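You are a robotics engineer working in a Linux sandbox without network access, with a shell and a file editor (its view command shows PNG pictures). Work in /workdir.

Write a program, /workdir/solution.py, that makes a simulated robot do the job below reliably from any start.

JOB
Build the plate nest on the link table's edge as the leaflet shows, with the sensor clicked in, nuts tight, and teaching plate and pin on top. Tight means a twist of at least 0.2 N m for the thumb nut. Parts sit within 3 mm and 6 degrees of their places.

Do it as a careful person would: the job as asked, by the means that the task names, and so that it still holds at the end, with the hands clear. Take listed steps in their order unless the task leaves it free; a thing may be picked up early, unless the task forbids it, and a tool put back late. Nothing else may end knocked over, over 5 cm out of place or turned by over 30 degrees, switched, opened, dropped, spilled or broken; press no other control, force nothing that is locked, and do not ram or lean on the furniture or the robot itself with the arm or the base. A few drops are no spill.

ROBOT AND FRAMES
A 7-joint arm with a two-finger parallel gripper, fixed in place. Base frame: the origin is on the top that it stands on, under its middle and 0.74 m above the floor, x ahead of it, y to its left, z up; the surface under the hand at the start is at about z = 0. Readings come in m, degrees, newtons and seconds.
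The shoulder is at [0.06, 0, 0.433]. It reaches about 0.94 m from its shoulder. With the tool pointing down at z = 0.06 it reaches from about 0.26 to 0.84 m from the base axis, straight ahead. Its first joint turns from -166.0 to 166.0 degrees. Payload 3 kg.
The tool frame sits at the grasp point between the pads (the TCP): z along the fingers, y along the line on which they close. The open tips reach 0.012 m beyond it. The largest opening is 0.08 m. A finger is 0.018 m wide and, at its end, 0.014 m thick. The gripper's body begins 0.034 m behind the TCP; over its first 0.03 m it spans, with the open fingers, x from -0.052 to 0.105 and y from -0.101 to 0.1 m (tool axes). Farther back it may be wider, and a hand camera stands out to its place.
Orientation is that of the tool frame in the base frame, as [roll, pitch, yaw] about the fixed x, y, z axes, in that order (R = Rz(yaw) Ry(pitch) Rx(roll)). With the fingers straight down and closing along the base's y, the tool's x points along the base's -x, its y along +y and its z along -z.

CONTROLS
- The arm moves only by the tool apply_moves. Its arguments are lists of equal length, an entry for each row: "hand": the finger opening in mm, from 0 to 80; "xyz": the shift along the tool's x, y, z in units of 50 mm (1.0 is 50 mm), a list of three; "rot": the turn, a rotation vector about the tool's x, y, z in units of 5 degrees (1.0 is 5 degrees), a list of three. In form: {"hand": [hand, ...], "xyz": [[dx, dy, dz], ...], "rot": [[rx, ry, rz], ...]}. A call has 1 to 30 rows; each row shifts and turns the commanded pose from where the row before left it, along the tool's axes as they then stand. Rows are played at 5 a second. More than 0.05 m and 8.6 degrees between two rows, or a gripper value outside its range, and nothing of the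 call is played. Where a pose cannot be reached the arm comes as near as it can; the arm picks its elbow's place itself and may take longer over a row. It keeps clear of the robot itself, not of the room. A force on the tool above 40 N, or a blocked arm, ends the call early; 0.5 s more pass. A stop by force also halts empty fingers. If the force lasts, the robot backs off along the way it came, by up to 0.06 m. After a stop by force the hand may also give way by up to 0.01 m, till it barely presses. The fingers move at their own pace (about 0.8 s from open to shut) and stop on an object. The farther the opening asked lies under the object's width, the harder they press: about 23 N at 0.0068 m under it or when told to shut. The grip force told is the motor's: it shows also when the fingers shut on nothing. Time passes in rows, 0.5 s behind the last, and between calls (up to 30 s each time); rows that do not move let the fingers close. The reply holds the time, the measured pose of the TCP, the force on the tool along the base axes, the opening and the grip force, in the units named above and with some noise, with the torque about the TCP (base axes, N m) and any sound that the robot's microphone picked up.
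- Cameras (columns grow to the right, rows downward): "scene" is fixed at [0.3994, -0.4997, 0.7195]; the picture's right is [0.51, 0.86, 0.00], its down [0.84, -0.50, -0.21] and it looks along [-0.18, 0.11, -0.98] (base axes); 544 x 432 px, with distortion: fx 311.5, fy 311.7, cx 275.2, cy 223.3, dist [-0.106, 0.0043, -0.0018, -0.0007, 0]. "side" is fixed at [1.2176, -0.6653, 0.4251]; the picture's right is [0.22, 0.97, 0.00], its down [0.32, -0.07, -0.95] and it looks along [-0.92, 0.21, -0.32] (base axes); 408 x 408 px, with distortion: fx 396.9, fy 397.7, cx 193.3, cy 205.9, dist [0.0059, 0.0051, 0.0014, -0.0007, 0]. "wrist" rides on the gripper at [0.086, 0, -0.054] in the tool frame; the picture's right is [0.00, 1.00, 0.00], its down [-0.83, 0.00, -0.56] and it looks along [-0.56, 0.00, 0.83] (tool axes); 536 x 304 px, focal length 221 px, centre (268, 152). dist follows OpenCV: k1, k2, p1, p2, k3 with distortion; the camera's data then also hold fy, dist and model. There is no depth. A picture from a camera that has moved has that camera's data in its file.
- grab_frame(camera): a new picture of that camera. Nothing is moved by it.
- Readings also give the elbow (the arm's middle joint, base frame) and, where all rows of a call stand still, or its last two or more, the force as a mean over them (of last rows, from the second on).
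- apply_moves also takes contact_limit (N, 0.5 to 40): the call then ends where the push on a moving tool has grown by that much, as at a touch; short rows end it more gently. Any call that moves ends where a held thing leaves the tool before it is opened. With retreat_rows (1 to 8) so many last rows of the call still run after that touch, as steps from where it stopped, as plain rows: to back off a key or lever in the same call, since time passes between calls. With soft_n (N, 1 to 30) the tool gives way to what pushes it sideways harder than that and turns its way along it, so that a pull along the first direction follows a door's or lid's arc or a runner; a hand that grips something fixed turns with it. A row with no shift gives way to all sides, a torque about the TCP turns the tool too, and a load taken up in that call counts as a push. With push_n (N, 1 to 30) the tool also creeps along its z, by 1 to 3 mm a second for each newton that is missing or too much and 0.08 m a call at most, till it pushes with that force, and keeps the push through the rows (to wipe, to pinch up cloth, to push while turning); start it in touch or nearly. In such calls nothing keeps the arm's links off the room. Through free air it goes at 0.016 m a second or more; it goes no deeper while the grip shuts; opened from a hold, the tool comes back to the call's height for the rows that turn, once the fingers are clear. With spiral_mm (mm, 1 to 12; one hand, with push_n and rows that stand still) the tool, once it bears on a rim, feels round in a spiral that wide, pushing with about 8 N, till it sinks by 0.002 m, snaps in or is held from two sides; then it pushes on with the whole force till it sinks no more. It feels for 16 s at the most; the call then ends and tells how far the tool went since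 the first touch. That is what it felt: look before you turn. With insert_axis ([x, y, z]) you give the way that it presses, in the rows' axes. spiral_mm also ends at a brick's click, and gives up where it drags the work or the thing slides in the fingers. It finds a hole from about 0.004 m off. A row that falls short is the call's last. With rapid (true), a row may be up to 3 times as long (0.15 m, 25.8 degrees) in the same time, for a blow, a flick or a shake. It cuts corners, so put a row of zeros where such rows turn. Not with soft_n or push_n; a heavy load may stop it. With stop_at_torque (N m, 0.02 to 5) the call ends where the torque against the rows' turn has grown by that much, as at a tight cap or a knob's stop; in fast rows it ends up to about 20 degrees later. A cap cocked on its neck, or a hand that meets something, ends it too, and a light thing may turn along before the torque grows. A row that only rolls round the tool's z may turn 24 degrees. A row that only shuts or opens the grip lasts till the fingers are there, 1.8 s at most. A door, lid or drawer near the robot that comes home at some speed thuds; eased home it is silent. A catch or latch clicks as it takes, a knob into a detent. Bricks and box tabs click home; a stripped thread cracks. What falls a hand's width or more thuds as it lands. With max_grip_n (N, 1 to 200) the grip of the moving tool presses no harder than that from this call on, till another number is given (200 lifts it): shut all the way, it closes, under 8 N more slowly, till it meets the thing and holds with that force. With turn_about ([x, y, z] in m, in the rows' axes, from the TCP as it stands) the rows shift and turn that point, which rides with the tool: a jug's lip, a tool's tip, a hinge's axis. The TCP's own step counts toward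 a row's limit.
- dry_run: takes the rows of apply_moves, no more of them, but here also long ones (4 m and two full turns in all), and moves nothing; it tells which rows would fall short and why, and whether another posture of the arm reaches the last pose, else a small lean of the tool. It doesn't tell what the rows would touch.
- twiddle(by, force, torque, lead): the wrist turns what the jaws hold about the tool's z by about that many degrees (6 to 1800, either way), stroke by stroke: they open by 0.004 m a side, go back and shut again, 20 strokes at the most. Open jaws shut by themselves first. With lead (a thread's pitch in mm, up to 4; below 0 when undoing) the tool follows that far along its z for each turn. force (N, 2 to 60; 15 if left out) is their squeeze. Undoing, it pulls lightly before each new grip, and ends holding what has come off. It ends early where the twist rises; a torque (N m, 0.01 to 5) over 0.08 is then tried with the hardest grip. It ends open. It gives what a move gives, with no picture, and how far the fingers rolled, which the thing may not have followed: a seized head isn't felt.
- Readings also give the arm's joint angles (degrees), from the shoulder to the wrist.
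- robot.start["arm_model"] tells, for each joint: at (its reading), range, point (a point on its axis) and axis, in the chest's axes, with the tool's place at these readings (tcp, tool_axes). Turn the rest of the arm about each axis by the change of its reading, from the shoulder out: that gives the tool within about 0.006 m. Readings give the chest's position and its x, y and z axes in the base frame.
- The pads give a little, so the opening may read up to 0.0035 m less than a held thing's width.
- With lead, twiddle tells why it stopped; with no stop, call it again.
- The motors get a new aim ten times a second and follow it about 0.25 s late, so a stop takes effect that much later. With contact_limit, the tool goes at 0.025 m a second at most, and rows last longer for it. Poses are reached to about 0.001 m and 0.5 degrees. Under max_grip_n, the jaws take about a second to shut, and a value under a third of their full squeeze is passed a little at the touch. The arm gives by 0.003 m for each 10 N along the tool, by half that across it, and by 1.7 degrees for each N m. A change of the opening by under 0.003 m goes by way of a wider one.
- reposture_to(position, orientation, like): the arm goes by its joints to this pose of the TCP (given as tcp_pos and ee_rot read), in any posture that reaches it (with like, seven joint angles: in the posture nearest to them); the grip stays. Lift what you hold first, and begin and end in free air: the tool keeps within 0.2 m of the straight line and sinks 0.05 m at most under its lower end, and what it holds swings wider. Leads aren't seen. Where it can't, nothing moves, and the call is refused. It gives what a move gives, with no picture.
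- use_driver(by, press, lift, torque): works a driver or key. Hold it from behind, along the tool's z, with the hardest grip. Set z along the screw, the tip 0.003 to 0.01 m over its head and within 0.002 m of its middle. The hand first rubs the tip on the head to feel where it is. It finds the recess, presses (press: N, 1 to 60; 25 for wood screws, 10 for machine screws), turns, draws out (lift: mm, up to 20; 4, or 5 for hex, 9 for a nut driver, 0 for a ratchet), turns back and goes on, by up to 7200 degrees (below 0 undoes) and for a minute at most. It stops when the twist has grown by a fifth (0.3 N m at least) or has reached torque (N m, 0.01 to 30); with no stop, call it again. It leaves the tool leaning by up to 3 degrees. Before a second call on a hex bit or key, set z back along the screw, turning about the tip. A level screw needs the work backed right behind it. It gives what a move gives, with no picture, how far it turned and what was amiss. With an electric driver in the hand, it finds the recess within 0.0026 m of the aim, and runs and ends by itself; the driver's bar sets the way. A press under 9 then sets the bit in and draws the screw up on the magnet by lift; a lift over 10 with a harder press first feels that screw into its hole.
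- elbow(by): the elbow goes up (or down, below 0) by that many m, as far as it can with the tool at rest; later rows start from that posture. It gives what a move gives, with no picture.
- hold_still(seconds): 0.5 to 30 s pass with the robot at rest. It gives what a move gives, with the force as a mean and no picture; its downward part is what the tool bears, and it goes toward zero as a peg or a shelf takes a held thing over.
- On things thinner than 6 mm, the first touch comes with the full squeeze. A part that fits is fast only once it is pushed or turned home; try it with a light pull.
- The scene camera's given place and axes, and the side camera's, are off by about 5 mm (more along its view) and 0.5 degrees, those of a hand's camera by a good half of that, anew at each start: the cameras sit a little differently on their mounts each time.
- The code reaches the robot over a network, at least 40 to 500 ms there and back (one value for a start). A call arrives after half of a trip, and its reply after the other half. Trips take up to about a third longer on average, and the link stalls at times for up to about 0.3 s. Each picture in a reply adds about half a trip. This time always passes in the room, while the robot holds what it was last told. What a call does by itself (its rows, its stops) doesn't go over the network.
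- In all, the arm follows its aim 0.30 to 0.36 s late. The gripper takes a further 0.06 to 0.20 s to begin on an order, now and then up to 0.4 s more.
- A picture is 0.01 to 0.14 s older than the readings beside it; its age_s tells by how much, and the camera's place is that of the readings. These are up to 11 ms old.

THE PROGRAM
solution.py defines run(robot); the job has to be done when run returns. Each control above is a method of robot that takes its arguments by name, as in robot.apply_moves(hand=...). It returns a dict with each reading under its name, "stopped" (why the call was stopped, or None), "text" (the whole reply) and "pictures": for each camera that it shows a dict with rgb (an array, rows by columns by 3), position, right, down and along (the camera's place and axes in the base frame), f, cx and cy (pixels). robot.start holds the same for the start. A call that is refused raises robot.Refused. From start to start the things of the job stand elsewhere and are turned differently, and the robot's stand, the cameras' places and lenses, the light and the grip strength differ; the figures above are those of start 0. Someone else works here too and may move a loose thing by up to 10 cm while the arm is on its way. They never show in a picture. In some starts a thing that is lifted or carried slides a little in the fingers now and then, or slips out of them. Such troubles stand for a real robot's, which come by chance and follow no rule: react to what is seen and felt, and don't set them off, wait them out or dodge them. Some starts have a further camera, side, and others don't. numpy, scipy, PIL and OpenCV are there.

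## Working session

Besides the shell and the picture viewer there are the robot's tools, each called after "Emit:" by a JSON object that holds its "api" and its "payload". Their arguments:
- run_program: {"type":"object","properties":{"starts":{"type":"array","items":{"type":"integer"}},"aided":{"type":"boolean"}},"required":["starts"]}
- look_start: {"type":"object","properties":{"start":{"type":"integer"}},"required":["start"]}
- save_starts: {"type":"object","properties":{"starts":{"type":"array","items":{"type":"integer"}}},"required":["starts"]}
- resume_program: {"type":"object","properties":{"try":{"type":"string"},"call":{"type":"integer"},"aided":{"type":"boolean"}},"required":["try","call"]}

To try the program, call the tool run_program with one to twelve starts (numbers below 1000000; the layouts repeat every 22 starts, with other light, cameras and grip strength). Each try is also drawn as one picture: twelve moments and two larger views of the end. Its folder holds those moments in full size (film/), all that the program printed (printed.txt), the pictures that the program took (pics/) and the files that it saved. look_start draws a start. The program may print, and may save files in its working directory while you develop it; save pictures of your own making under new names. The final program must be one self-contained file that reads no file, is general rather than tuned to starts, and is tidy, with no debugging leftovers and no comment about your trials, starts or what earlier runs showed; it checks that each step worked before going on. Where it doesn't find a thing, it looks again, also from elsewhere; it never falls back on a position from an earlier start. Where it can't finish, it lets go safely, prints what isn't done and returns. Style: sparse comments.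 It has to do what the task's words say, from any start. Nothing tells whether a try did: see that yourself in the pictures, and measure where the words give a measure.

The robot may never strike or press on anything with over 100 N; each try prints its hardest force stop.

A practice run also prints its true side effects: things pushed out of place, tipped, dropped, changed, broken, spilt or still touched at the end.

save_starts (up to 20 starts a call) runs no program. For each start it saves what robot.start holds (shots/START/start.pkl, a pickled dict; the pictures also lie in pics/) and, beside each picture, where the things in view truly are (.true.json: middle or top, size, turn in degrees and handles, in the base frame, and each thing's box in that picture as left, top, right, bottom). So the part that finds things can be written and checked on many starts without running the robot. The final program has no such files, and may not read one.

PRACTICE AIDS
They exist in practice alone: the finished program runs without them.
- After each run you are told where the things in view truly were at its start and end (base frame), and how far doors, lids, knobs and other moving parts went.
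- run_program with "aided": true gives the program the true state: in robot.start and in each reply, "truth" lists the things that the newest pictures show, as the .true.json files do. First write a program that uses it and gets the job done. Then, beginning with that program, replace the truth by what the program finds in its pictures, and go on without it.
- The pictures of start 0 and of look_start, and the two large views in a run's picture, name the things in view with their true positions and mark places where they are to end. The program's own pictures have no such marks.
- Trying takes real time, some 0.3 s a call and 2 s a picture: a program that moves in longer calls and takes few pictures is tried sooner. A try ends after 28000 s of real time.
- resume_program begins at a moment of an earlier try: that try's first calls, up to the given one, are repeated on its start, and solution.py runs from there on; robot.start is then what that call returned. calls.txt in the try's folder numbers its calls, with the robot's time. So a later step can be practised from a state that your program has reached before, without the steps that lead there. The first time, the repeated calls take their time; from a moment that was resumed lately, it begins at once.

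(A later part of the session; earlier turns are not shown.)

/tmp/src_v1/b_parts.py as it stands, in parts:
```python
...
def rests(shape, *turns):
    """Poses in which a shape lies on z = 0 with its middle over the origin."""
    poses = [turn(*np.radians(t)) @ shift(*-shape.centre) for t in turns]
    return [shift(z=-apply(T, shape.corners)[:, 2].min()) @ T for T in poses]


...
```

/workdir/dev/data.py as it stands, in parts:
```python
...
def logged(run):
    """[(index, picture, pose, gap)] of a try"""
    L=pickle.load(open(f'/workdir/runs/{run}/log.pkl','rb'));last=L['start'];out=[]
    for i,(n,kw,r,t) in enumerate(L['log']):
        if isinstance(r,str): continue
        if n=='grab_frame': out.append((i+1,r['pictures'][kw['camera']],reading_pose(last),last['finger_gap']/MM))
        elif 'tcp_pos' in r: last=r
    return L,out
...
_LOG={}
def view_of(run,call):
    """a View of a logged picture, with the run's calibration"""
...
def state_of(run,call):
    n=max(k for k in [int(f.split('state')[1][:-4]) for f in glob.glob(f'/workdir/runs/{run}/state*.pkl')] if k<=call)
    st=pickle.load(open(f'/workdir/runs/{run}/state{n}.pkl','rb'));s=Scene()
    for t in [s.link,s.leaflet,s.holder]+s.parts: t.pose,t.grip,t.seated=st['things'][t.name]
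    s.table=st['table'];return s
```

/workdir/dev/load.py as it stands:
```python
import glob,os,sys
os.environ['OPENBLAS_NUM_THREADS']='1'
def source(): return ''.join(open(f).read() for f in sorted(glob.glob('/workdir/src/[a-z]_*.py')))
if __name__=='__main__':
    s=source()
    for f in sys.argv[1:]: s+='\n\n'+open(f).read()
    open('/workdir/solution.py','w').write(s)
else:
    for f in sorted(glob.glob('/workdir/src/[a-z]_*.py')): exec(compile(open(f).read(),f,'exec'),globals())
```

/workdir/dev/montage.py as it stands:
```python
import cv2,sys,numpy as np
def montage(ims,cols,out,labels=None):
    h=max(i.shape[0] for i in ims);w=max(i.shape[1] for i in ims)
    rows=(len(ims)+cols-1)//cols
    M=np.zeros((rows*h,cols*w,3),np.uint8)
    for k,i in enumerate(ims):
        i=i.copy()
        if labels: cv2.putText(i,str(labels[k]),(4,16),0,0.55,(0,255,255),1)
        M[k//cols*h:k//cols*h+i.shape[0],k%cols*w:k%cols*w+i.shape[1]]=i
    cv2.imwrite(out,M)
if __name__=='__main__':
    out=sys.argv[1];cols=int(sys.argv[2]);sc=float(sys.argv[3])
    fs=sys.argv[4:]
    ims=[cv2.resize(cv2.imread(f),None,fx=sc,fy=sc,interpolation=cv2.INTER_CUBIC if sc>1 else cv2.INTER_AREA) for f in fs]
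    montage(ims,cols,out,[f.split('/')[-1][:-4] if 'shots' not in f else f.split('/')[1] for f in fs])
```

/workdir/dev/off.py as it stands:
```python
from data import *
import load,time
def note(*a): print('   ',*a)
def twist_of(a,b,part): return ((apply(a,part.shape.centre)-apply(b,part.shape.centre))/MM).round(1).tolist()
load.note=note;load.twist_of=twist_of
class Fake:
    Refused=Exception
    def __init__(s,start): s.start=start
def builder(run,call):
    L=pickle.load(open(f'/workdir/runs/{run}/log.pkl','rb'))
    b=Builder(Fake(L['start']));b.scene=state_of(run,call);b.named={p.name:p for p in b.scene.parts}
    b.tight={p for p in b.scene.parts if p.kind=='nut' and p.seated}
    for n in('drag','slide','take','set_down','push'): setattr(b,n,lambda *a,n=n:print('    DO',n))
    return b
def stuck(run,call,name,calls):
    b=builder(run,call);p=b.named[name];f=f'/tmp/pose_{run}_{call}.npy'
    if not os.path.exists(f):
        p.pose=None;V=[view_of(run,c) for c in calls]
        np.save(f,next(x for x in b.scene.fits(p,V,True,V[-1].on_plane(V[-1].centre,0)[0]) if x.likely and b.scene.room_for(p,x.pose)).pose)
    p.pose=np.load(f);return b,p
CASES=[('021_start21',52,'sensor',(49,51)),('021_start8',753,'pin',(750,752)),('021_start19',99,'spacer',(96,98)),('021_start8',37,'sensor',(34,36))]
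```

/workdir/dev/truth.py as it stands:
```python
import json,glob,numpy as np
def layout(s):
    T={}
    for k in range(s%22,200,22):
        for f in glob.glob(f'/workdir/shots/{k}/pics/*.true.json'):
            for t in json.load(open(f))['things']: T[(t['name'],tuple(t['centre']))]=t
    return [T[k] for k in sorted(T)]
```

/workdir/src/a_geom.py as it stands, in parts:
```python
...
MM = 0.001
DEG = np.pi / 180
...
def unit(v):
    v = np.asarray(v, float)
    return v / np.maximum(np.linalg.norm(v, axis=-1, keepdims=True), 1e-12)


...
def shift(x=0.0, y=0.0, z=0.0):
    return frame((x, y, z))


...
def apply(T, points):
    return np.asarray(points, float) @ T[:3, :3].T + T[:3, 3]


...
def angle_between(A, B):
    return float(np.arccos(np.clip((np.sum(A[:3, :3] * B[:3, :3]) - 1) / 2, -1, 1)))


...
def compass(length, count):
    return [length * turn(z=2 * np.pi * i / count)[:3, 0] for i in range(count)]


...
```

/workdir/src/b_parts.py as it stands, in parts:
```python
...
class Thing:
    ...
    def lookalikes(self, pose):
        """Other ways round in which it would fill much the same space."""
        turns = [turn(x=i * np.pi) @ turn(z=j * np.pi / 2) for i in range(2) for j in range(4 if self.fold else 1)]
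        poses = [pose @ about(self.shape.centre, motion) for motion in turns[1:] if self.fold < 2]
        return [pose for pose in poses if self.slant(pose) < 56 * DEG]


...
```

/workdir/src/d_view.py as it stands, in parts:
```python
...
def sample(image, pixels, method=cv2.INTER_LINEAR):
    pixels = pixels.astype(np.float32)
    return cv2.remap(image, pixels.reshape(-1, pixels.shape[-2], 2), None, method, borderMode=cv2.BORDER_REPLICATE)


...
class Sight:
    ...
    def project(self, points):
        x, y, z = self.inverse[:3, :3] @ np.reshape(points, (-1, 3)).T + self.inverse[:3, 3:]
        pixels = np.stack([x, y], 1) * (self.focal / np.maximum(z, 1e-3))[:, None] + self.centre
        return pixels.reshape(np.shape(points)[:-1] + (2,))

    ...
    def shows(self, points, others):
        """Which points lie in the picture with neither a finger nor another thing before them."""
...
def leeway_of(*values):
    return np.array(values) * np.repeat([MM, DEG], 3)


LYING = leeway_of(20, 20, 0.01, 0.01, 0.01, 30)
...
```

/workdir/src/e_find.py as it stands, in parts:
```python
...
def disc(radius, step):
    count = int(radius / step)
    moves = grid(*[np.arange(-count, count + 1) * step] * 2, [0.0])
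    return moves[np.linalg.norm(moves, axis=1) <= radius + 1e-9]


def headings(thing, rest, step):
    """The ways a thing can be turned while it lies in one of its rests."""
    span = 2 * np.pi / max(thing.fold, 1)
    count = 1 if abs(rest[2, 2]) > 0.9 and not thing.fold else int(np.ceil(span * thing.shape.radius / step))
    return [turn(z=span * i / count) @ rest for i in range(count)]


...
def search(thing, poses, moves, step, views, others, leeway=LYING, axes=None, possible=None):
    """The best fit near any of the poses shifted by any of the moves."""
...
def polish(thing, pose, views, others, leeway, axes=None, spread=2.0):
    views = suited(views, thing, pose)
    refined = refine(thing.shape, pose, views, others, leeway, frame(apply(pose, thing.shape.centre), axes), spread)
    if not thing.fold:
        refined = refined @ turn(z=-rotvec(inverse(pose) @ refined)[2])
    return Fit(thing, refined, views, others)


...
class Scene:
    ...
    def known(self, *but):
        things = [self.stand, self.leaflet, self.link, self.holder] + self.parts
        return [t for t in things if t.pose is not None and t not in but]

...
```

View /workdir/view/m.png

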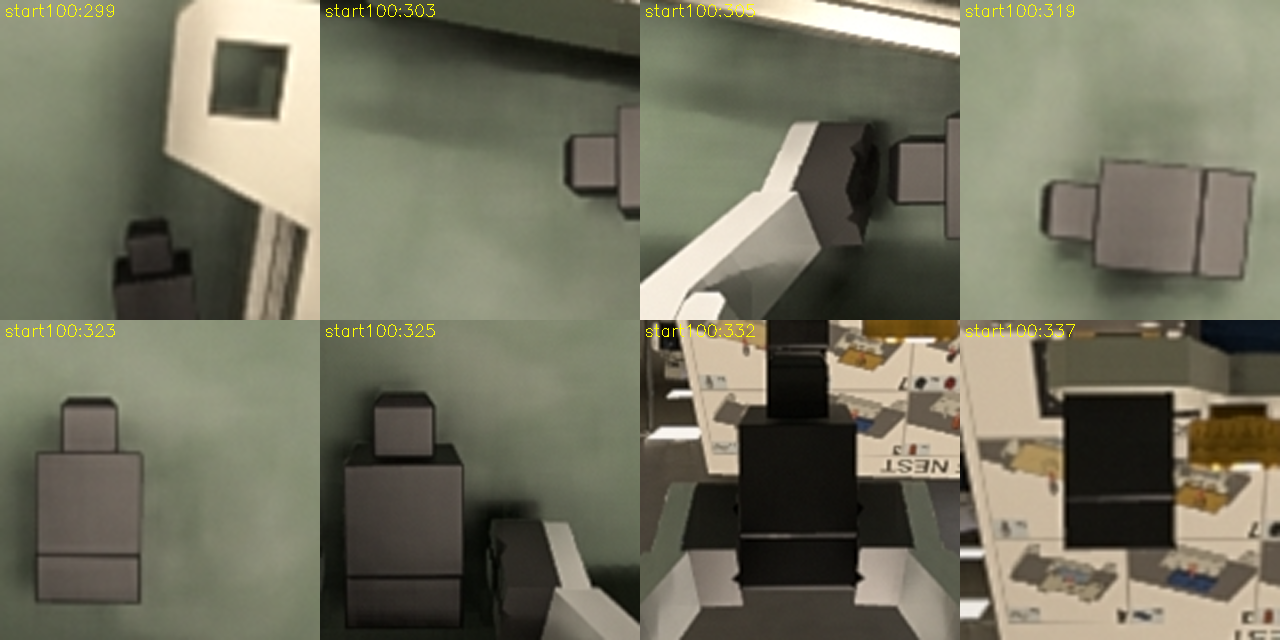

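```bash
cd /workdir; cat > dev/t29.py <<'E'
from off import *
import sys,data
M=[]
for f in sorted(glob.glob('runs/024_*/notes.txt')+glob.glob('runs/021_*/notes.txt')):
    run=f.split('/')[1];seen=set()
    for l in open(f):
        m=re.match(r'\[(\d+)\] seat (.*?guide) e(-?[\d.]+) ',l)
        if not m or float(m[3])<0.24: continue
        c=int(m[1]);s=state_of(run,c);p=[t for t in s.parts if t.name==m[2]][0]
        if not p.seated: continue
        V=[view_of(run,c)];o=s.known(p)
        fit=polish(p,p.pose,V,o,leeway_of(.7,.7,1,1.5,1.5,2))
        r=[polish(p,q,V,o,leeway_of(1,1,3,2,2,2),spread=3).score for q in p.lookalikes(fit.pose)]
        print(run,c,p,f'{fit.score:.2f} lead {fit.score-max(r):.2f} elev {np.degrees(np.arcsin(unit(V[0].eye-p.centre)[2])):.0f}',np.round(r,2))
    data._LOG.pop(run,None)
E
python3 dev/t29.py
```

```text
021_start8 552 red guide 0.81 lead 0.18 elev 51 [0.63 0.57 0.62 0.55 0.55 0.55 0.55]
021_start8 586 first black guide 0.99 lead 0.34 elev 73 [0.62 0.45 0.61 0.65 0.64 0.59 0.59]
021_start8 622 second black guide 0.69 lead 0.17 elev 11 [0.49 0.45 0.52 0.39 0.39 0.39 0.39]
021_start8 679 third black guide 0.80 lead 0.18 elev 53 [0.62 0.47 0.6  0.57 0.57 0.57 0.57]
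024_start100 268 red guide 0.91 lead 0.13 elev 84 [0.58 0.51 0.59 0.78 0.77 0.77 0.77]
024_start100 285 first black guide 0.84 lead 0.18 elev 53 [0.66 0.52 0.6  0.53 0.53 0.53 0.53]
024_start100 337 second black guide 0.87 lead -0.03 elev 0 [0.62 0.6  0.89 0.54 0.62 0.62 0.55]
024_start100 355 third black guide 0.86 lead 0.23 elev 53 [0.57 0.44 0.63 0.57 0.57 0.57 0.57]
024_start101 274 red guide 0.83 lead 0.27 elev 53 [0.56 0.47 0.56 0.51 0.5  0.52 0.51]
024_start101 290 first black guide 0.76 lead 0.16 elev 53 [0.56 0.52 0.61 0.45 0.45 0.45 0.45]
024_start101 366 second black guide 0.95 lead 0.31 elev 74 [0.61 0.45 0.61 0.61 0.64 0.64 0.61]
024_start101 381 third black guide 0.88 lead 0.21 elev 61 [0.66 0.48 0.55 0.48 0.48 0.48 0.48]
024_start102 302 red guide 0.80 lead 0.27 elev 52 [0.54 0.45 0.49 0.48 0.47 0.48 0.48]
024_start102 318 first black guide 0.85 lead 0.24 elev 57 [0.62 0.45 0.5  0.57 0.56 0.57 0.57]
024_start102 333 second black guide 0.88 lead 0.21 elev 54 [0.62 0.47 0.67 0.58 0.58 0.58 0.58]
024_start102 413 third black guide 0.86 lead 0.20 elev 51 [0.6  0.55 0.66 0.56 0.57 0.57 0.57]
024_start103 259 red guide 0.78 lead 0.20 elev 53 [0.52 0.45 0.58 0.52 0.47 0.48 0.51]
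024_start103 275 first black guide 0.77 lead 0.18 elev 53 [0.54 0.44 0.55 0.59 0.59 0.59 0.59]
024_start103 291 second black guide 1.00 lead 0.40 elev 73 [0.6  0.41 0.61 0.54 0.57 0.57 0.54]
024_start103 310 third black guide 0.69 lead 0.14 elev 58 [0.47 0.38 0.55 0.49 0.49 0.49 0.49]
024_start104 241 red guide 0.76 lead 0.19 elev 52 [0.58 0.46 0.55 0.53 0.52 0.53 0.52]
024_start104 257 first black guide 0.70 lead 0.13 elev 63 [0.55 0.51 0.58 0.43 0.43 0.43 0.43]
024_start104 272 second black guide 0.74 lead 0.18 elev 55 [0.55 0.47 0.52 0.55 0.55 0.55 0.55]
024_start104 286 third black guide 0.80 lead 0.20 elev 52 [0.57 0.52 0.6  0.53 0.53 0.53 0.53]
024_start105 368 red guide 0.96 lead 0.22 elev 52 [0.74 0.58 0.6  0.51 0.48 0.47 0.47]
024_start105 384 first black guide 0.84 lead 0.19 elev 77 [0.58 0.47 0.65 0.58 0.58 0.62 0.62]
024_start105 401 second black guide 0.85 lead 0.14 elev 47 [0.66 0.65 0.71 0.52 0.52 0.52 0.52]
024_start105 417 third black guide 0.86 lead 0.23 elev 53 [0.61 0.51 0.63 0.54 0.54 0.54 0.54]
024_start106 235 red guide 0.85 lead 0.27 elev 55 [0.49 0.42 0.59 0.48 0.47 0.48 0.47]
024_start106 251 first black guide 0.89 lead 0.23 elev 55 [0.58 0.47 0.66 0.57 0.57 0.57 0.57]
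024_start106 267 second black guide 0.87 lead 0.24 elev 60 [0.54 0.44 0.63 0.52 0.52 0.52 0.52]
024_start106 283 third black guide 0.84 lead 0.22 elev 54 [0.62 0.44 0.54 0.62 0.62 0.62 0.62]
024_start107 223 red guide 0.70 lead 0.18 elev 53 [0.51 0.42 0.5  0.53 0.49 0.5  0.53]
024_start107 239 first black guide 0.74 lead 0.21 elev 63 [0.51 0.45 0.52 0.53 0.53 0.53 0.53]
024_start107 255 second black guide 0.74 lead 0.16 elev 53 [0.58 0.47 0.57 0.57 0.57 0.56 0.56]
024_start107 272 third black guide 0.77 lead 0.20 elev 51 [0.57 0.45 0.56 0.54 0.54 0.54 0.54]
024_start108 276 red guide 0.86 lead 0.27 elev 52 [0.6  0.46 0.58 0.48 0.48 0.45 0.46]
024_start108 291 first black guide 0.83 lead 0.22 elev 75 [0.5  0.4  0.61 0.51 0.51 0.55 0.51]
024_start108 308 second black guide 0.84 lead 0.18 elev 51 [0.5  0.48 0.66 0.5  0.5  0.5  0.51]
024_start108 331 third black guide 0.90 lead 0.25 elev 72 [0.64 0.54 0.61 0.61 0.61 0.64 0.65]
024_start109 240 red guide 0.73 lead 0.19 elev 52 [0.54 0.47 0.54 0.51 0.51 0.51 0.51]
024_start109 256 first black guide 0.59 lead 0.11 elev 54 [0.48 0.48 0.47 0.45 0.46 0.46 0.45]
024_start109 271 second black guide 0.76 lead 0.17 elev 54 [0.6  0.49 0.55 0.54 0.54 0.53 0.53]
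024_start109 285 third black guide 0.76 lead 0.20 elev 53 [0.57 0.45 0.55 0.52 0.52 0.52 0.52]
024_start110 279 red guide 0.84 lead 0.20 elev 54 [0.6  0.46 0.64 0.54 0.54 0.54 0.54]
024_start110 294 first black guide 0.81 lead 0.18 elev 52 [0.63 0.52 0.62 0.55 0.55 0.55 0.55]
024_start111 326 red guide 0.77 lead 0.19 elev 60 [0.58 0.47 0.53 0.51 0.51 0.51 0.51]
024_start111 341 first black guide 0.88 lead 0.18 elev 53 [0.7  0.56 0.64 0.5  0.51 0.51 0.51]
024_start111 355 second black guide 0.98 lead 0.23 elev 53 [0.68 0.64 0.75 0.51 0.51 0.5  0.51]
024_start111 372 third black guide 0.99 lead 0.26 elev 53 [0.67 0.5  0.73 0.48 0.49 0.52 0.48]
```

```bash
cd /workdir; grep -H "FOUND pin\|hover pin\|at pin" runs/021_*/notes.txt runs/020_*/notes.txt 2>/dev/null| cut -c6-210 | head -40; grep -l "pin.*up-\?0\.0" runs/*/notes.txt; grep "pin" runs/019_start64/notes.txt | cut -c1-120 | head -20; cat dev/t19.py | head -30
```

```text
021_start8/notes.txt:[717] hover pin e0.45 c0.74 px136 at [408.2 344.9   0. ] up1.00 [-0.  -0.6 -0. ]
021_start8/notes.txt:[719] at pin e0.48 c0.67 px406 at [408.  344.9   0. ] up1.00 [-0.1 -0.1  0. ] arm [-0.1 -1.5 -1.1]
021_start8/notes.txt:[727] FOUND pin True (array([396., 368.,   8.]), array([-1., -0.,  0.])) truth [([0.396, 0.368, 0.008], [0.016, 0.016, 0.05])]
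021_start8/notes.txt:[730] hover pin e0.20 c0.85 px211 at [406.8 346.8   7.9] up0.00 [-0.1  1.1  0. ]
021_start8/notes.txt:[732] at pin e0.16 c0.80 px561 at [407.2 346.8   8. ] up0.00 [0.4 0.  0.1] arm [-0.3 -0.9 -0.3]
021_start8/notes.txt:[753] FOUND pin True (array([586., -35.,   8.]), array([-1., -0.,  0.])) truth [([0.587, -0.034, 0.008], [0.016, 0.016, 0.05])]
021_start8/notes.txt:[756] FOUND pin True (array([586., -35.,   8.]), array([-1., -0.,  0.])) truth [([0.587, -0.034, 0.008], [0.016, 0.016, 0.05])]
021_start8/notes.txt:[759] FOUND pin True (array([588., -45.,   8.]), array([-1.,  0.,  0.])) truth [([0.587, -0.034, 0.008], [0.016, 0.016, 0.05])]
021_start8/notes.txt:[761] seat pin e-0.03 c0.11 px579 at [565.6 -70.9 112.3] up1.00 [-0.1 -0.1  0.5] 0.3 proud e0.02 [ 1.   0.5 20.1]
021_start8/notes.txt:[799] FOUND pin True (array([618., -85.,   8.]), array([-1., -0.,  0.])) truth [([0.587, -0.034, 0.008], [0.016, 0.016, 0.05])]
021_start8/notes.txt:[802] FOUND pin True (array([595., -50.,  13.]), array([-0.62,  0.74,  0.26])) truth [([0.587, -0.034, 0.008], [0.016, 0.016, 0.05])]
021_start8/notes.txt:[805] seat pin e0.04 c0.09 px1727 at [565.4 -71.8 114.1] up1.00 [-0.3 -0.9  2.3] 1.5 proud e0.03 [ 0.5  0.8 20.3]
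021_start8/notes.txt:[816] FOUND pin True (array([595., -50.,  13.]), array([-0.62,  0.74,  0.26])) truth [([0.587, -0.034, 0.008], [0.016, 0.016, 0.05])]
021_start8/notes.txt:[818] seat pin e0.03 c0.11 px1710 at [565.5 -71.8 114.1] up1.00 [-0.2 -0.9  2.3] 1.5 proud e0.03 [ 0.4  0.7 20.3]
021_start8/notes.txt:[833] FOUND pin True (array([553., -25.,   8.]), array([-1.,  0., -0.])) truth [([0.587, -0.034, 0.008], [0.016, 0.016, 0.05])]
021_start8/notes.txt:[854] FOUND pin True (array([573., -32.,   8.]), array([-1., -0., -0.])) truth [([0.587, -0.034, 0.008], [0.016, 0.016, 0.05])]
021_start8/notes.txt:[859] FOUND pin True (array([562., -22.,   8.]), array([-1.,  0.,  0.])) truth [([0.587, -0.034, 0.008], [0.016, 0.016, 0.05])]
021_start8/notes.txt:[921] FOUND pin True (array([ 653., -118.,    8.]), array([-1., -0., -0.])) truth [([0.587, -0.034, 0.008], [0.016, 0.016, 0.05])]
021_start8/notes.txt:[926] FOUND pin True (array([ 653., -118.,    8.]), array([-1., -0., -0.])) truth [([0.587, -0.034, 0.008], [0.016, 0.016, 0.05])]
021_start8/notes.txt:[931] FOUND pin True (array([ 653., -118.,    8.]), array([-1.,  0.,  0.])) truth [([0.587, -0.034, 0.008], [0.016, 0.016, 0.05])]
021_start8/notes.txt:[986] FOUND pin True (array([573., -23.,   8.]), array([-1.,  0.,  0.])) truth [([0.587, -0.034, 0.008], [0.016, 0.016, 0.05])]
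runs/017_start19/notes.txt
runs/017_start3/notes.txt
runs/018_start26/notes.txt
runs/019_start32/notes.txt
runs/019_start64/notes.txt
runs/021_start8/notes.txt
runs/024_start101/notes.txt
runs/024_start107/notes.txt
[23] pin e0.48 c0.96 px220 at [429.3 126.9   0. ] up1.00
[25] pin e0.55 c0.97 px251 at [429.9 126.8   0. ] up1.00
[330] PLAN pin 0.5 ((0, 0), 0.0)
[334] hover pin e0.51 c0.52 px135 at [430.1 126.8   0. ] up1.00 [ 0.2  0.  -0. ]
[336] at pin e0.66 c0.58 px406 at [4.302e+02 1.269e+02 4.000e-01] up1.00 [0.1 0.1 0.4] arm [ 0.1 -0.5 -0.1]
[338] TROUBLE the pin has left the fingers
[341] pin e0.22 c0.77 px102 at [113.9 -37.8   7.9] up0.00
[341] PLAN pin inf None
[341] OUT pin inf None None None
[341] PLAN pin inf None
[341] OUT pin inf None None None
[341] TROUBLE the pin cannot be reached
[341] pin e0.22 c0.77 px102 at [113.9 -37.8   7.9] up0.00
[341] PLAN pin inf None
[341] OUT pin inf None None None
[341] TROUBLE the pin cannot be reached
[341] pin e0.22 c0.77 px102 at [113.9 -37.8   7.9] up0.00
[341] PLAN pin inf None
[341] OUT pin inf None None None
[341] TROUBLE the pin cannot be reached
from data import *
for f in sorted(glob.glob('/workdir/runs/01[789]_*/log.pkl')):
    L=pickle.load(open(f,'rb'))['log'];run=f.split('/')[-2]
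    notes=open(f.replace('log.pkl','notes.txt')).read().splitlines()
    prev=None;t0=None;held=0;n=0
    for i,(name,kw,r,t) in enumerate(L):
        if isinstance(r,str) or 'tcp_pos' not in r: continue
        if prev is not None:
            shut='hand' not in kw or kw['hand'][-1]==0
            if prev['finger_gap']>0.008 and prev['finger_force']>10 and shut and r['finger_gap']<0.004:
                print(run,i+1,name[:6],'gap',round(prev['finger_gap']/MM),'from',np.round(prev['tcp_pos'],3),'to',np.round(r['tcp_pos'],3),'held %.1f..%.1f'%(prev['time']-t0,r['time']-t0),r.get('heard',''),'grasp no',n)
            if r['finger_force']>10 and r['finger_gap']>.008 and not (prev['finger_force']>10): t0=r['time'];n+=1
        prev=r
    s=[l[:20] for l in notes if 'SLID' in l]
    if s: print(run,'slid',s)
```

```bash
cd /workdir; for r in 017_start19 017_start3 018_start26 019_start32; do echo $r; grep "pin" runs/$r/notes.txt | grep -v "None$" | cut -c1-120 | head -12; done; cat > dev/t30.py <<'E'
from off import *
import data
# (run, first call, last call, centre)
PINS=[('021_start8',722,732,(396,368)),('021_start8',745,800,(587,-34)),('024_start101',300,331,(377,-351)),('024_start101',413,425,(377,-351)),('024_start107',311,339,(411,-351)),('024_start107',346,410,(391,-330))]
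E
grep -h "truly, at the end" -r runs/019_start64/*.txt | head -2; ls runs/019_start64; grep "pin" runs/019_start64/notes.txt | cut -c1-100 | grep -v "None\|PLAN\|TROUB" | uniq | tail -30
```

```text
017_start19
[19] pin e0.38 c0.70 px831 at [ 475.6 -270.9   -0. ] up1.00
[307] PLAN pin 0.5 (0, 0, 0)
[310] hover pin e0.10 c0.47 px228 at [ 469.  -268.4   -0. ] up1.00 [-5.8  2.1 -0. ]
[310] TROUBLE the pin is not where it was
[310] pin e0.14 c0.69 px97 at [ 374.3 -356.7    8. ] up0.00
[313] pin e0.47 c0.34 px29 at [ 309.7 -472.6   52.9] up-0.00
[315] pin e0.28 c0.85 px147 at [ 387.1 -453.2   -0. ] up1.00
[317] pin e0.25 c0.86 px76 at [ 275.5 -460.6   52.9] up0.00
[321] pin e0.28 c0.66 px481 at [ 475.9 -270.2    0. ] up1.00
[324] pin e0.36 c0.73 px538 at [ 475.7 -270.2    0. ] up1.00
[324] PLAN pin 0.5 (0, 0, 0)
[327] hover pin e0.20 c0.40 px226 at [ 475.8 -270.3    0. ] up1.00 [ 0.1 -0.1 -0. ]
017_start3
[36] pin e0.26 c0.72 px485 at [483.6 650.8   0. ] up1.00
[38] pin e0.27 c0.64 px566 at [483.  650.6   0. ] up1.00
[40] pin e0.24 c0.55 px657 at [483.1 650.6   0. ] up1.00
[339] PLAN pin 0.8 (0, 0, 0)
[342] hover pin e0.26 c0.44 px228 at [482.7 651.3   0. ] up1.00 [-0.4  0.7 -0. ]
[344] at pin e0.40 c0.55 px617 at [ 4.828e+02  6.515e+02 -3.000e-01] up1.00 [ 0.1  0.2 -0.3]
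[353] seat pin e0.15 c0.65 px167 at [299.4 450.  109.4] up1.00 [-0.3 -0.1 -3.3] 0.6
[353] TROUBLE the pin is not right down in its place
[353] TROUBLE the pin cannot be reached
[353] pin e0.39 c0.59 px47 at [359.7 587.6   8. ] up-0.00
[356] pin e0.22 c0.74 px213 at [334.7 529.4   8. ] up-0.00
[358] pin e0.18 c0.77 px374 at [329.  529.8   8. ] up0.00
018_start26
[19] pin e0.26 c0.81 px34 at [-129.7 -340.1   -0. ] up1.00
[24] pin e0.26 c0.69 px172 at [ 132.4 -530.9    0. ] up1.00
[29] pin e0.18 c0.61 px89 at [-129.8 -339.3   -0. ] up1.00
[42] pin e0.27 c0.55 px255 at [-135.2 -362.9    7.9] up0.00
[46] pin e0.16 c0.81 px267 at [ 278.7 -478.1    7.9] up-0.00
[51] pin e0.25 c0.52 px342 at [-135.3 -363.2    7.9] up-0.00
[56] pin e0.34 c0.39 px506 at [-153.3 -276.9    7.9] up0.00
019_start32
[17] pin e0.60 c0.84 px427 at [568.4 162.    0. ] up1.00
[306] PLAN pin 0.6 ((0, 0), 0.0)
[310] hover pin e0.28 c0.29 px134 at [568.2 162.4   0. ] up1.00 [-0.5  0.7 -0. ]
[310] TROUBLE the pin is not where it was
[310] pin e0.37 c0.34 px34 at [367.3 203.6  52.7] up0.00
[313] pin e0.16 c0.78 px254 at [408.9 196.2 116. ] up0.00
[315] pin e0.39 c0.53 px209 at [568.3 162.2   0. ] up1.00
[317] pin e0.39 c0.54 px308 at [568.2 162.3   0. ] up1.00
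[317] PLAN pin 0.6 ((0, 0), 0.0)
[320] hover pin e0.24 c0.28 px134 at [567.8 162.6   0. ] up1.00 [-0.4  0.3  0. ]
[320] TROUBLE the pin is not where it was
[320] pin e0.41 c0.75 px46 at [364.9 198.9  52.7] up0.00
calls.txt
film
film.png
log.pkl
notes.txt
pics
printed.txt
solution.py
state101.pkl
state158.pkl
state169.pkl
state189.pkl
state246.pkl
state25.pkl
state264.pkl
state279.pkl
state296.pkl
state313.pkl
state330.pkl
state338.pkl
state341.pkl
state359.pkl
state370.pkl
state41.pkl
state59.pkl
state70.pkl
state85.pkl
[23] pin e0.48 c0.96 px220 at [429.3 126.9   0. ] up1.00
[25] pin e0.55 c0.97 px251 at [429.9 126.8   0. ] up1.00
[334] hover pin e0.51 c0.52 px135 at [430.1 126.8   0. ] up1.00 [ 0.2  0.  -0. ]
[336] at pin e0.66 c0.58 px406 at [4.302e+02 1.269e+02 4.000e-01] up1.00 [0.1 0.1 0.4] arm [ 0.1 -0.
[341] pin e0.22 c0.77 px102 at [113.9 -37.8   7.9] up0.00
[341] pin e0.22 c0.77 px72 at [968.9 545.4   7.9] up0.00
[341] pin e0.23 c0.69 px109 at [103.4 -58.8   7.9] up-0.00
[341] pin e0.18 c0.84 px68 at [393.7 174.2   7.9] up0.00
[343] pin e0.31 c0.79 px235 at [424.4 134.7   7.9] up0.00
[346] hover pin e0.51 c0.80 px214 at [424.1 134.4   7.9] up-0.00 [-0.3 -0.2  0. ]
[348] at pin e0.50 c0.85 px517 at [424.1 134.5   7.9] up-0.00 [ 0.  0. -0.] arm [ 1.  -0.7  0. ]
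[364] hover pin e0.18 c0.68 px211 at [465.4 119.9   7.9] up0.00 [ 3.1 -2.6 -0. ]
[366] at pin e0.35 c0.58 px557 at [464.9 120.1   7.6] up-0.00 [-0.5  0.2 -0.3] arm [-0.   0.4 -0.1]
```

```bash
cd /workdir; cat > dev/t30.py <<'E'
from off import *
import data
from montage import montage
PINS=[('021_start8',722,732,(396,368)),('021_start8',745,800,(587,-34)),('024_start101',300,331,(377,-351)),('024_start107',311,339,(411,-351)),('024_start107',346,410,(391,-330)),('019_start64',341,348,(410,155))]
def speck(v):
    size=int(24*MM*v.focal/v.eye[2])|1
    m=cv2.GaussianBlur(1-v.colours['table'],(0,0),0.7)
    return cv2.morphologyEx(m,cv2.MORPH_TOPHAT,cv2.getStructuringElement(cv2.MORPH_ELLIPSE,(size,size)))
def variants(v):
    a=copy.copy(v);a.colours=dict(v.colours,steel=speck(v))
    b=copy.copy(v.tints);b.colours=a.colours
    c=copy.copy(a);c.edges={0:0.65*(a.edges[0]+b.edges[0]/1.35)}
    return a,b,c
if __name__=='__main__':
  import load;load.suited=lambda views,*a:views
  ims=[]
  for run,a,b,(x,y) in PINS:
    view_of(run,state_of and [k for k in logged(run)[1] if k[0]>=a][0][0]);s=state_of(run,a);p=s.parts[-1];o=s.known(p)
    V=[view_of(run,c) for c in data._LOG[run][0] if a<=c<=b]
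    V=[v for v in V if v.shows(np.array([[x,y,8]])*MM+np.array(compass(.02,6)),o).mean()>.6][:7]
    W=[variants(v) for v in V]
    poses=[shift(x*MM,y*MM,0)@q for q in headings(p,p.rests[1],3*MM)]
    f=search(p,poses,disc(.012,1.5*MM),1.5*MM,[w[0] for w in W],o)
    print(run,f,(apply(f.pose,p.shape.centre)/MM).round(1))
    for w in W:
        out=[]
        for u in w:
            g=polish(p,f.pose,[u],o,LYING);r=polish(p,p.lookalikes(f.pose)[0],[u],o,LYING,spread=3)
            out.append(f'e{g.edge:.2f} c{g.colour:.2f} lead {g.score-r.score:5.2f} off {np.linalg.norm(apply(g.pose,p.shape.centre)-apply(f.pose,p.shape.centre))/MM:.1f} {angle_between(g.pose,f.pose)/DEG:.0f}')
        print(f'   px{g.pixels:4.0f}',' | '.join(out))
    ims+=[np.ascontiguousarray(V[0].image[...,::-1].astype(np.uint8)),np.dstack([(255*W[0][0].colours['steel']).astype(np.uint8)]*3)]
  montage(ims,4,'view/m.png',['']*len(ims))
E
python3 dev/t30.py
```

```text
021_start8 e0.23 c0.72 px1062 at [406.6 345.9   7.9] up-0.00 [395.8 368.1   7.9]
   px 104 e0.14 c0.64 lead  0.11 off 1.1 5 | e0.35 c0.63 lead  0.19 off 1.5 1 | e0.18 c0.64 lead  0.10 off 1.1 5
   px 171 e0.19 c0.88 lead  0.13 off 0.5 2 | e0.35 c0.89 lead  0.24 off 0.6 0 | e0.25 c0.88 lead  0.16 off 0.5 2
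   px 226 e0.07 c0.30 lead  0.11 off 0.4 1 | e0.12 c0.29 lead  0.12 off 0.5 3 | e0.08 c0.30 lead  0.11 off 0.4 1
   px 211 e0.33 c0.82 lead  0.19 off 1.0 0 | e0.13 c0.79 lead  0.07 off 0.8 0 | e0.22 c0.82 lead  0.13 off 1.0 0
   px 344 e0.39 c0.76 lead  0.23 off 0.1 0 | e0.20 c0.76 lead  0.15 off 0.2 0 | e0.35 c0.76 lead  0.24 off 0.1 0
021_start8 e0.11 c0.49 px918 at [569.1 -21.5   7.9] up0.00 [583.6 -41.5   7.9]
   px 121 e0.16 c0.70 lead  0.04 off 1.2 1 | e0.19 c0.76 lead  0.09 off 1.6 2 | e0.13 c0.70 lead  0.06 off 1.2 1
   px 135 e0.12 c0.69 lead -0.08 off 0.3 1 | e0.07 c0.72 lead -0.07 off 0.8 1 | e0.10 c0.69 lead -0.06 off 0.3 1
   px 175 e0.19 c0.20 lead  0.12 off 0.5 1 | e0.06 c0.22 lead  0.10 off 1.1 3 | e0.15 c0.20 lead  0.11 off 0.5 1
   px 106 e0.20 c0.68 lead  0.01 off 0.5 2 | e0.24 c0.78 lead  0.18 off 1.9 3 | e0.14 c0.68 lead  0.01 off 0.5 2
   px 145 e0.05 c0.12 lead  0.03 off 0.9 0 | e0.13 c0.12 lead  0.10 off 2.1 2 | e0.05 c0.12 lead  0.03 off 0.9 0
   px 106 e0.19 c0.66 lead  0.02 off 0.9 2 | e0.20 c0.67 lead  0.06 off 0.7 5 | e0.16 c0.66 lead  0.03 off 0.9 2
   px 143 e0.04 c0.13 lead  0.04 off 0.9 0 | e0.11 c0.14 lead  0.06 off 2.1 3 | e0.04 c0.13 lead  0.03 off 0.9 0
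024_start101 e0.35 c0.70 px1101 at [ 375.3 -328.1    7.9] up-0.00 [ 380.4 -352.2    7.9]
   px 201 e0.40 c0.77 lead  0.31 off 0.5 0 | e0.14 c0.77 lead  0.10 off 0.5 0 | e0.32 c0.77 lead  0.26 off 0.5 0
   px 133 e0.32 c0.69 lead  0.16 off 0.2 1 | e0.10 c0.67 lead -0.00 off 1.8 2 | e0.20 c0.69 lead  0.06 off 0.2 1
   px  91 e0.28 c0.74 lead  0.24 off 0.1 1 | e0.22 c0.78 lead  0.06 off 2.1 1 | e0.23 c0.74 lead  0.19 off 0.1 1
   px 198 e0.42 c0.78 lead  0.25 off 0.5 1 | e0.10 c0.76 lead  0.04 off 0.5 3 | e0.27 c0.78 lead  0.14 off 0.5 1
   px 196 e0.45 c0.69 lead  0.26 off 0.8 1 | e0.16 c0.66 lead  0.10 off 1.4 1 | e0.32 c0.69 lead  0.16 off 0.8 1
   px 184 e0.38 c0.64 lead  0.29 off 0.3 1 | e0.22 c0.63 lead  0.14 off 1.3 2 | e0.31 c0.64 lead  0.25 off 0.3 1
   px  94 e0.47 c0.31 lead  0.37 off 0.5 1 | e0.23 c0.31 lead  0.14 off 0.9 1 | e0.37 c0.31 lead  0.28 off 0.5 1
024_start107 e0.17 c0.73 px940 at [ 425.8 -331.8    7.9] up0.00 [ 410.9 -351.5    7.9]
   px 121 e0.10 c0.70 lead -0.05 off 0.5 0 | e0.13 c0.66 lead -0.03 off 0.5 3 | e0.06 c0.70 lead -0.05 off 0.5 0
   px 172 e0.28 c0.78 lead  0.17 off 0.2 0 | e0.15 c0.75 lead -0.01 off 1.0 0 | e0.20 c0.78 lead  0.12 off 0.2 0
   px 121 e0.14 c0.57 lead  0.09 off 1.4 2 | e0.26 c0.68 lead  0.23 off 0.9 1 | e0.15 c0.57 lead  0.10 off 1.4 2
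   px 141 e0.18 c0.72 lead  0.07 off 0.5 1 | e0.19 c0.75 lead  0.06 off 1.1 2 | e0.20 c0.72 lead  0.07 off 0.5 1
   px 100 e0.13 c0.63 lead -0.00 off 0.8 1 | e0.37 c0.68 lead  0.26 off 0.6 3 | e0.21 c0.63 lead  0.08 off 0.8 1
   px 140 e0.14 c0.66 lead  0.01 off 0.4 0 | e0.20 c0.64 lead  0.09 off 1.3 1 | e0.16 c0.66 lead  0.05 off 0.4 0
   px 141 e0.10 c0.72 lead -0.03 off 1.0 2 | e0.16 c0.71 lead  0.03 off 0.9 0 | e0.12 c0.72 lead  0.00 off 1.0 2
024_start107 e0.12 c0.59 px855 at [ 388.1 -344.     7.9] up-0.00 [ 399.9 -322.3    7.9]
   px 105 e0.19 c0.57 lead  0.15 off 0.7 2 | e0.05 c0.58 lead -0.03 off 0.3 4 | e0.13 c0.57 lead  0.07 off 0.7 2
   px 134 e0.19 c0.60 lead  0.17 off 0.2 1 | e0.17 c0.56 lead  0.03 off 1.5 3 | e0.17 c0.60 lead  0.10 off 0.2 1
   px 105 e0.15 c0.51 lead  0.03 off 1.0 1 | e0.10 c0.51 lead -0.07 off 0.9 2 | e0.14 c0.51 lead  0.04 off 1.0 1
   px 137 e0.09 c0.60 lead  0.01 off 0.7 1 | e0.16 c0.56 lead  0.12 off 1.3 0 | e0.08 c0.60 lead  0.03 off 0.7 1
   px 133 e0.04 c0.48 lead -0.08 off 1.3 2 | e0.15 c0.56 lead  0.03 off 1.3 0 | e0.04 c0.48 lead -0.05 off 1.3 2
   px 125 e0.10 c0.54 lead -0.07 off 0.9 6 | e0.14 c0.59 lead  0.01 off 1.4 3 | e0.12 c0.54 lead -0.05 off 0.9 6
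   px 114 e0.15 c0.53 lead  0.03 off 1.8 1 | e0.18 c0.60 lead  0.06 off 1.5 2 | e0.12 c0.53 lead  0.03 off 1.8 1
019_start64 e0.28 c0.76 px449 at [424.  134.4   7.9] up-0.00 [409.4 154.4   7.9]
   px  85 e0.06 c0.66 lead  0.01 off 0.5 1 | e0.13 c0.63 lead -0.06 off 1.6 1 | e0.07 c0.66 lead -0.04 off 0.5 1
   px 149 e0.16 c0.72 lead  0.18 off 0.2 0 | e0.40 c0.72 lead  0.32 off 0.3 0 | e0.29 c0.72 lead  0.27 off 0.2 0
   px 214 e0.43 c0.79 lead  0.30 off 0.1 0 | e0.51 c0.79 lead  0.37 off 0.0 0 | e0.52 c0.79 lead  0.37 off 0.1 0
```

View /workdir/view/m.png

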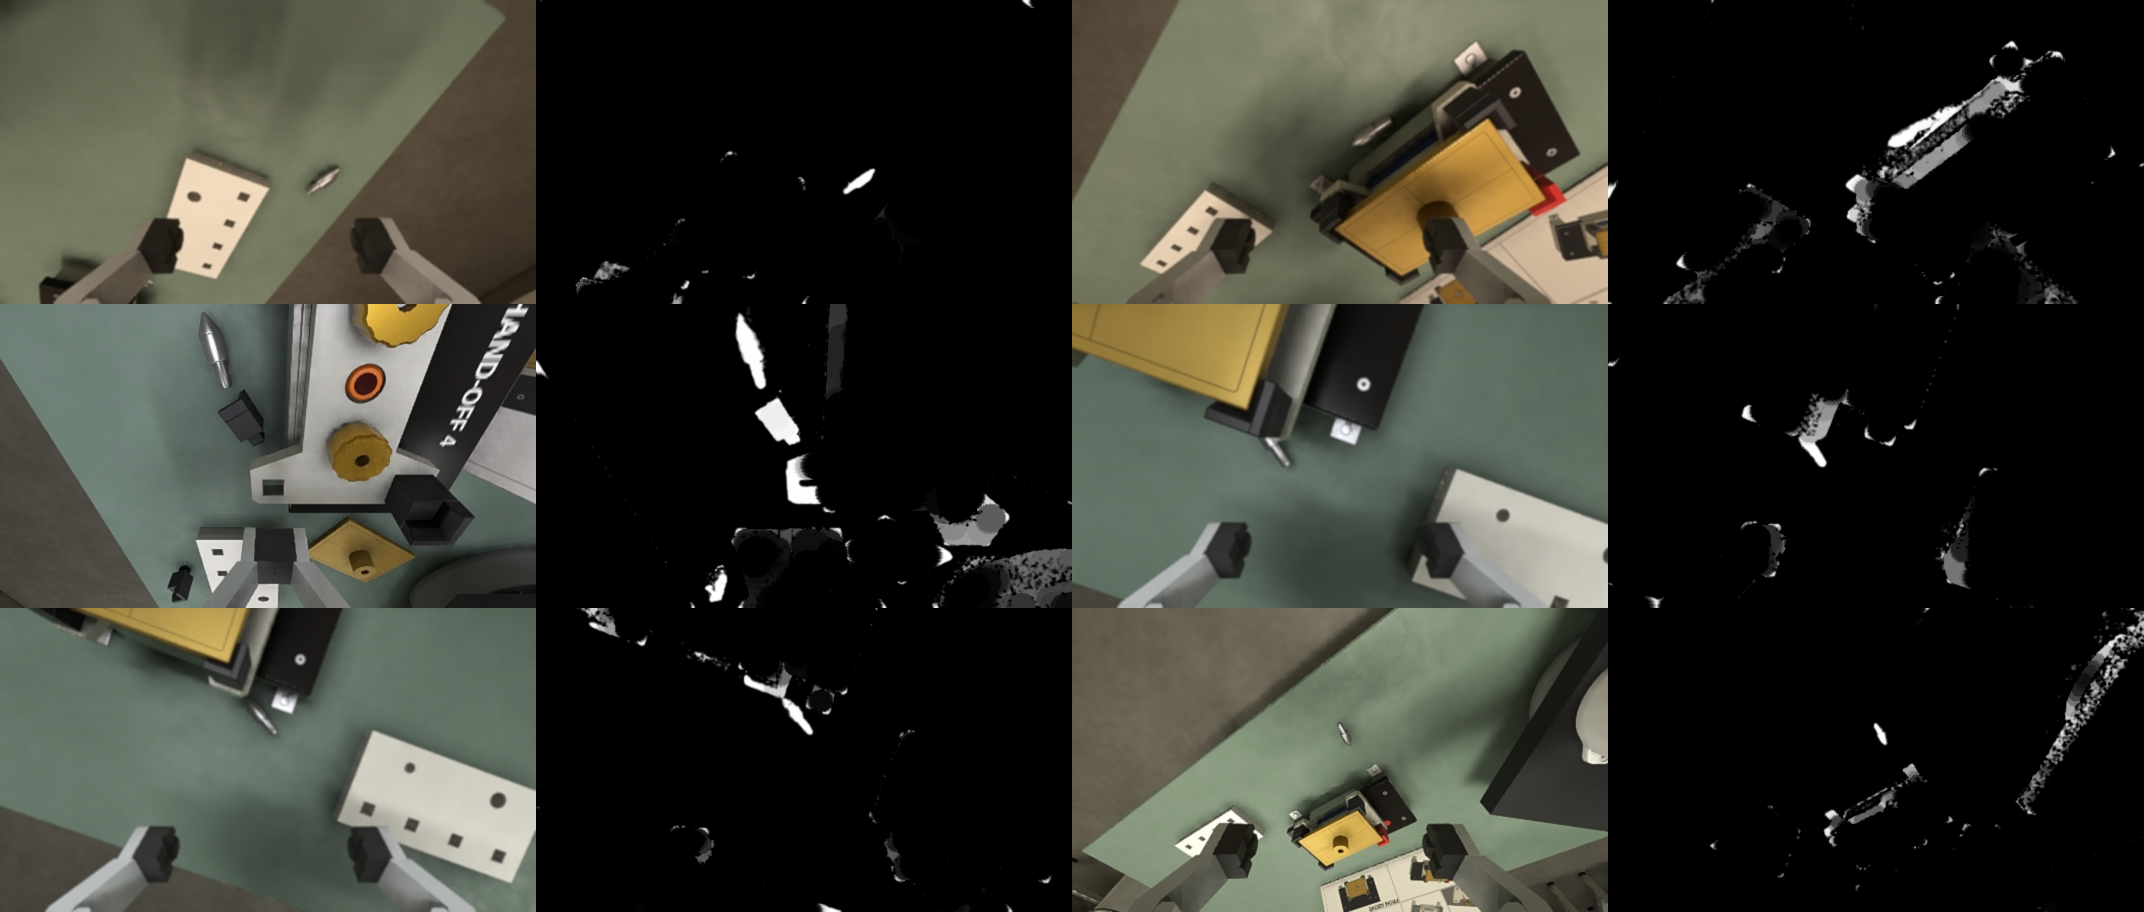

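```bash
cd /workdir; cat > dev/t31.py <<'E'
from t30 import *
import load;load.suited=lambda views,*a:views
SET=[]
for run,a,b,(x,y) in PINS:
    view_of(run,[k for k in logged(run)[1] if k[0]>=a][0][0]);s=state_of(run,a);p=s.parts[-1];o=s.known(p)
    C=[c for c in data._LOG[run][0] if a<=c<=b and view_of(run,c).shows(np.array([[x,y,8]])*MM+np.array(compass(.02,6)),o).mean()>.6][:9]
    W=[variants(view_of(run,c))[2] for c in C]
    poses=[shift(x*MM,y*MM,0)@q for q in headings(p,p.rests[1],3*MM)]
    f=search(p,poses,disc(.012,1.5*MM),1.5*MM,W,o)
    SET.append((run,a,C,f.pose));print(run,f,(apply(f.pose,p.shape.centre)/MM).round(1))
pickle.dump(SET,open('/tmp/pins.pkl','wb'))
rows=[]
for run,a,C,pose in SET:
    row=[]
    for c in (C+C*9)[:9]:
        v=view_of(run,c);ax=pose[:3,2];side=unit(np.cross(ax,v.eye-pose[:3,3]))
        u,w=np.meshgrid(np.arange(-8,58,.4)*MM,np.arange(-13,13,.4)*MM)
        px=v.project(pose[:3,3]+u[...,None]*ax+w[...,None]*side)
        row.append(np.vstack([sample(v.image,px)[...,::-1],np.dstack([255*sample(speck(v),px)]*3)]))
    rows.append(np.hstack(row))
cv2.imwrite('view/m.png',np.vstack(rows))
E
python3 dev/t31.py
```

```text
021_start8 e0.23 c0.72 px1062 at [406.6 345.9   7.9] up-0.00 [395.8 368.1   7.9]
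021_start8 e0.15 c0.51 px1286 at [602.2 -53.7   7.9] up-0.00 [587.  -34.2   7.9]
024_start101 e0.30 c0.72 px1401 at [ 375.8 -327.6    7.9] up0.00 [ 380.5 -351.9    7.9]
024_start107 e0.21 c0.71 px1268 at [ 425.8 -331.9    7.9] up0.00 [ 410.8 -351.6    7.9]
024_start107 e0.14 c0.58 px1085 at [ 388.3 -344.2    7.9] up-0.00 [ 400.  -322.4    7.9]
019_start64 e0.39 c0.78 px449 at [424.  134.4   7.9] up-0.00 [409.4 154.4   7.9][ WARN:0@68.667] global loadsave.cpp:1063 imwrite_ Unsupported depth image for selected encoder is fallbacked to CV_8U.
```

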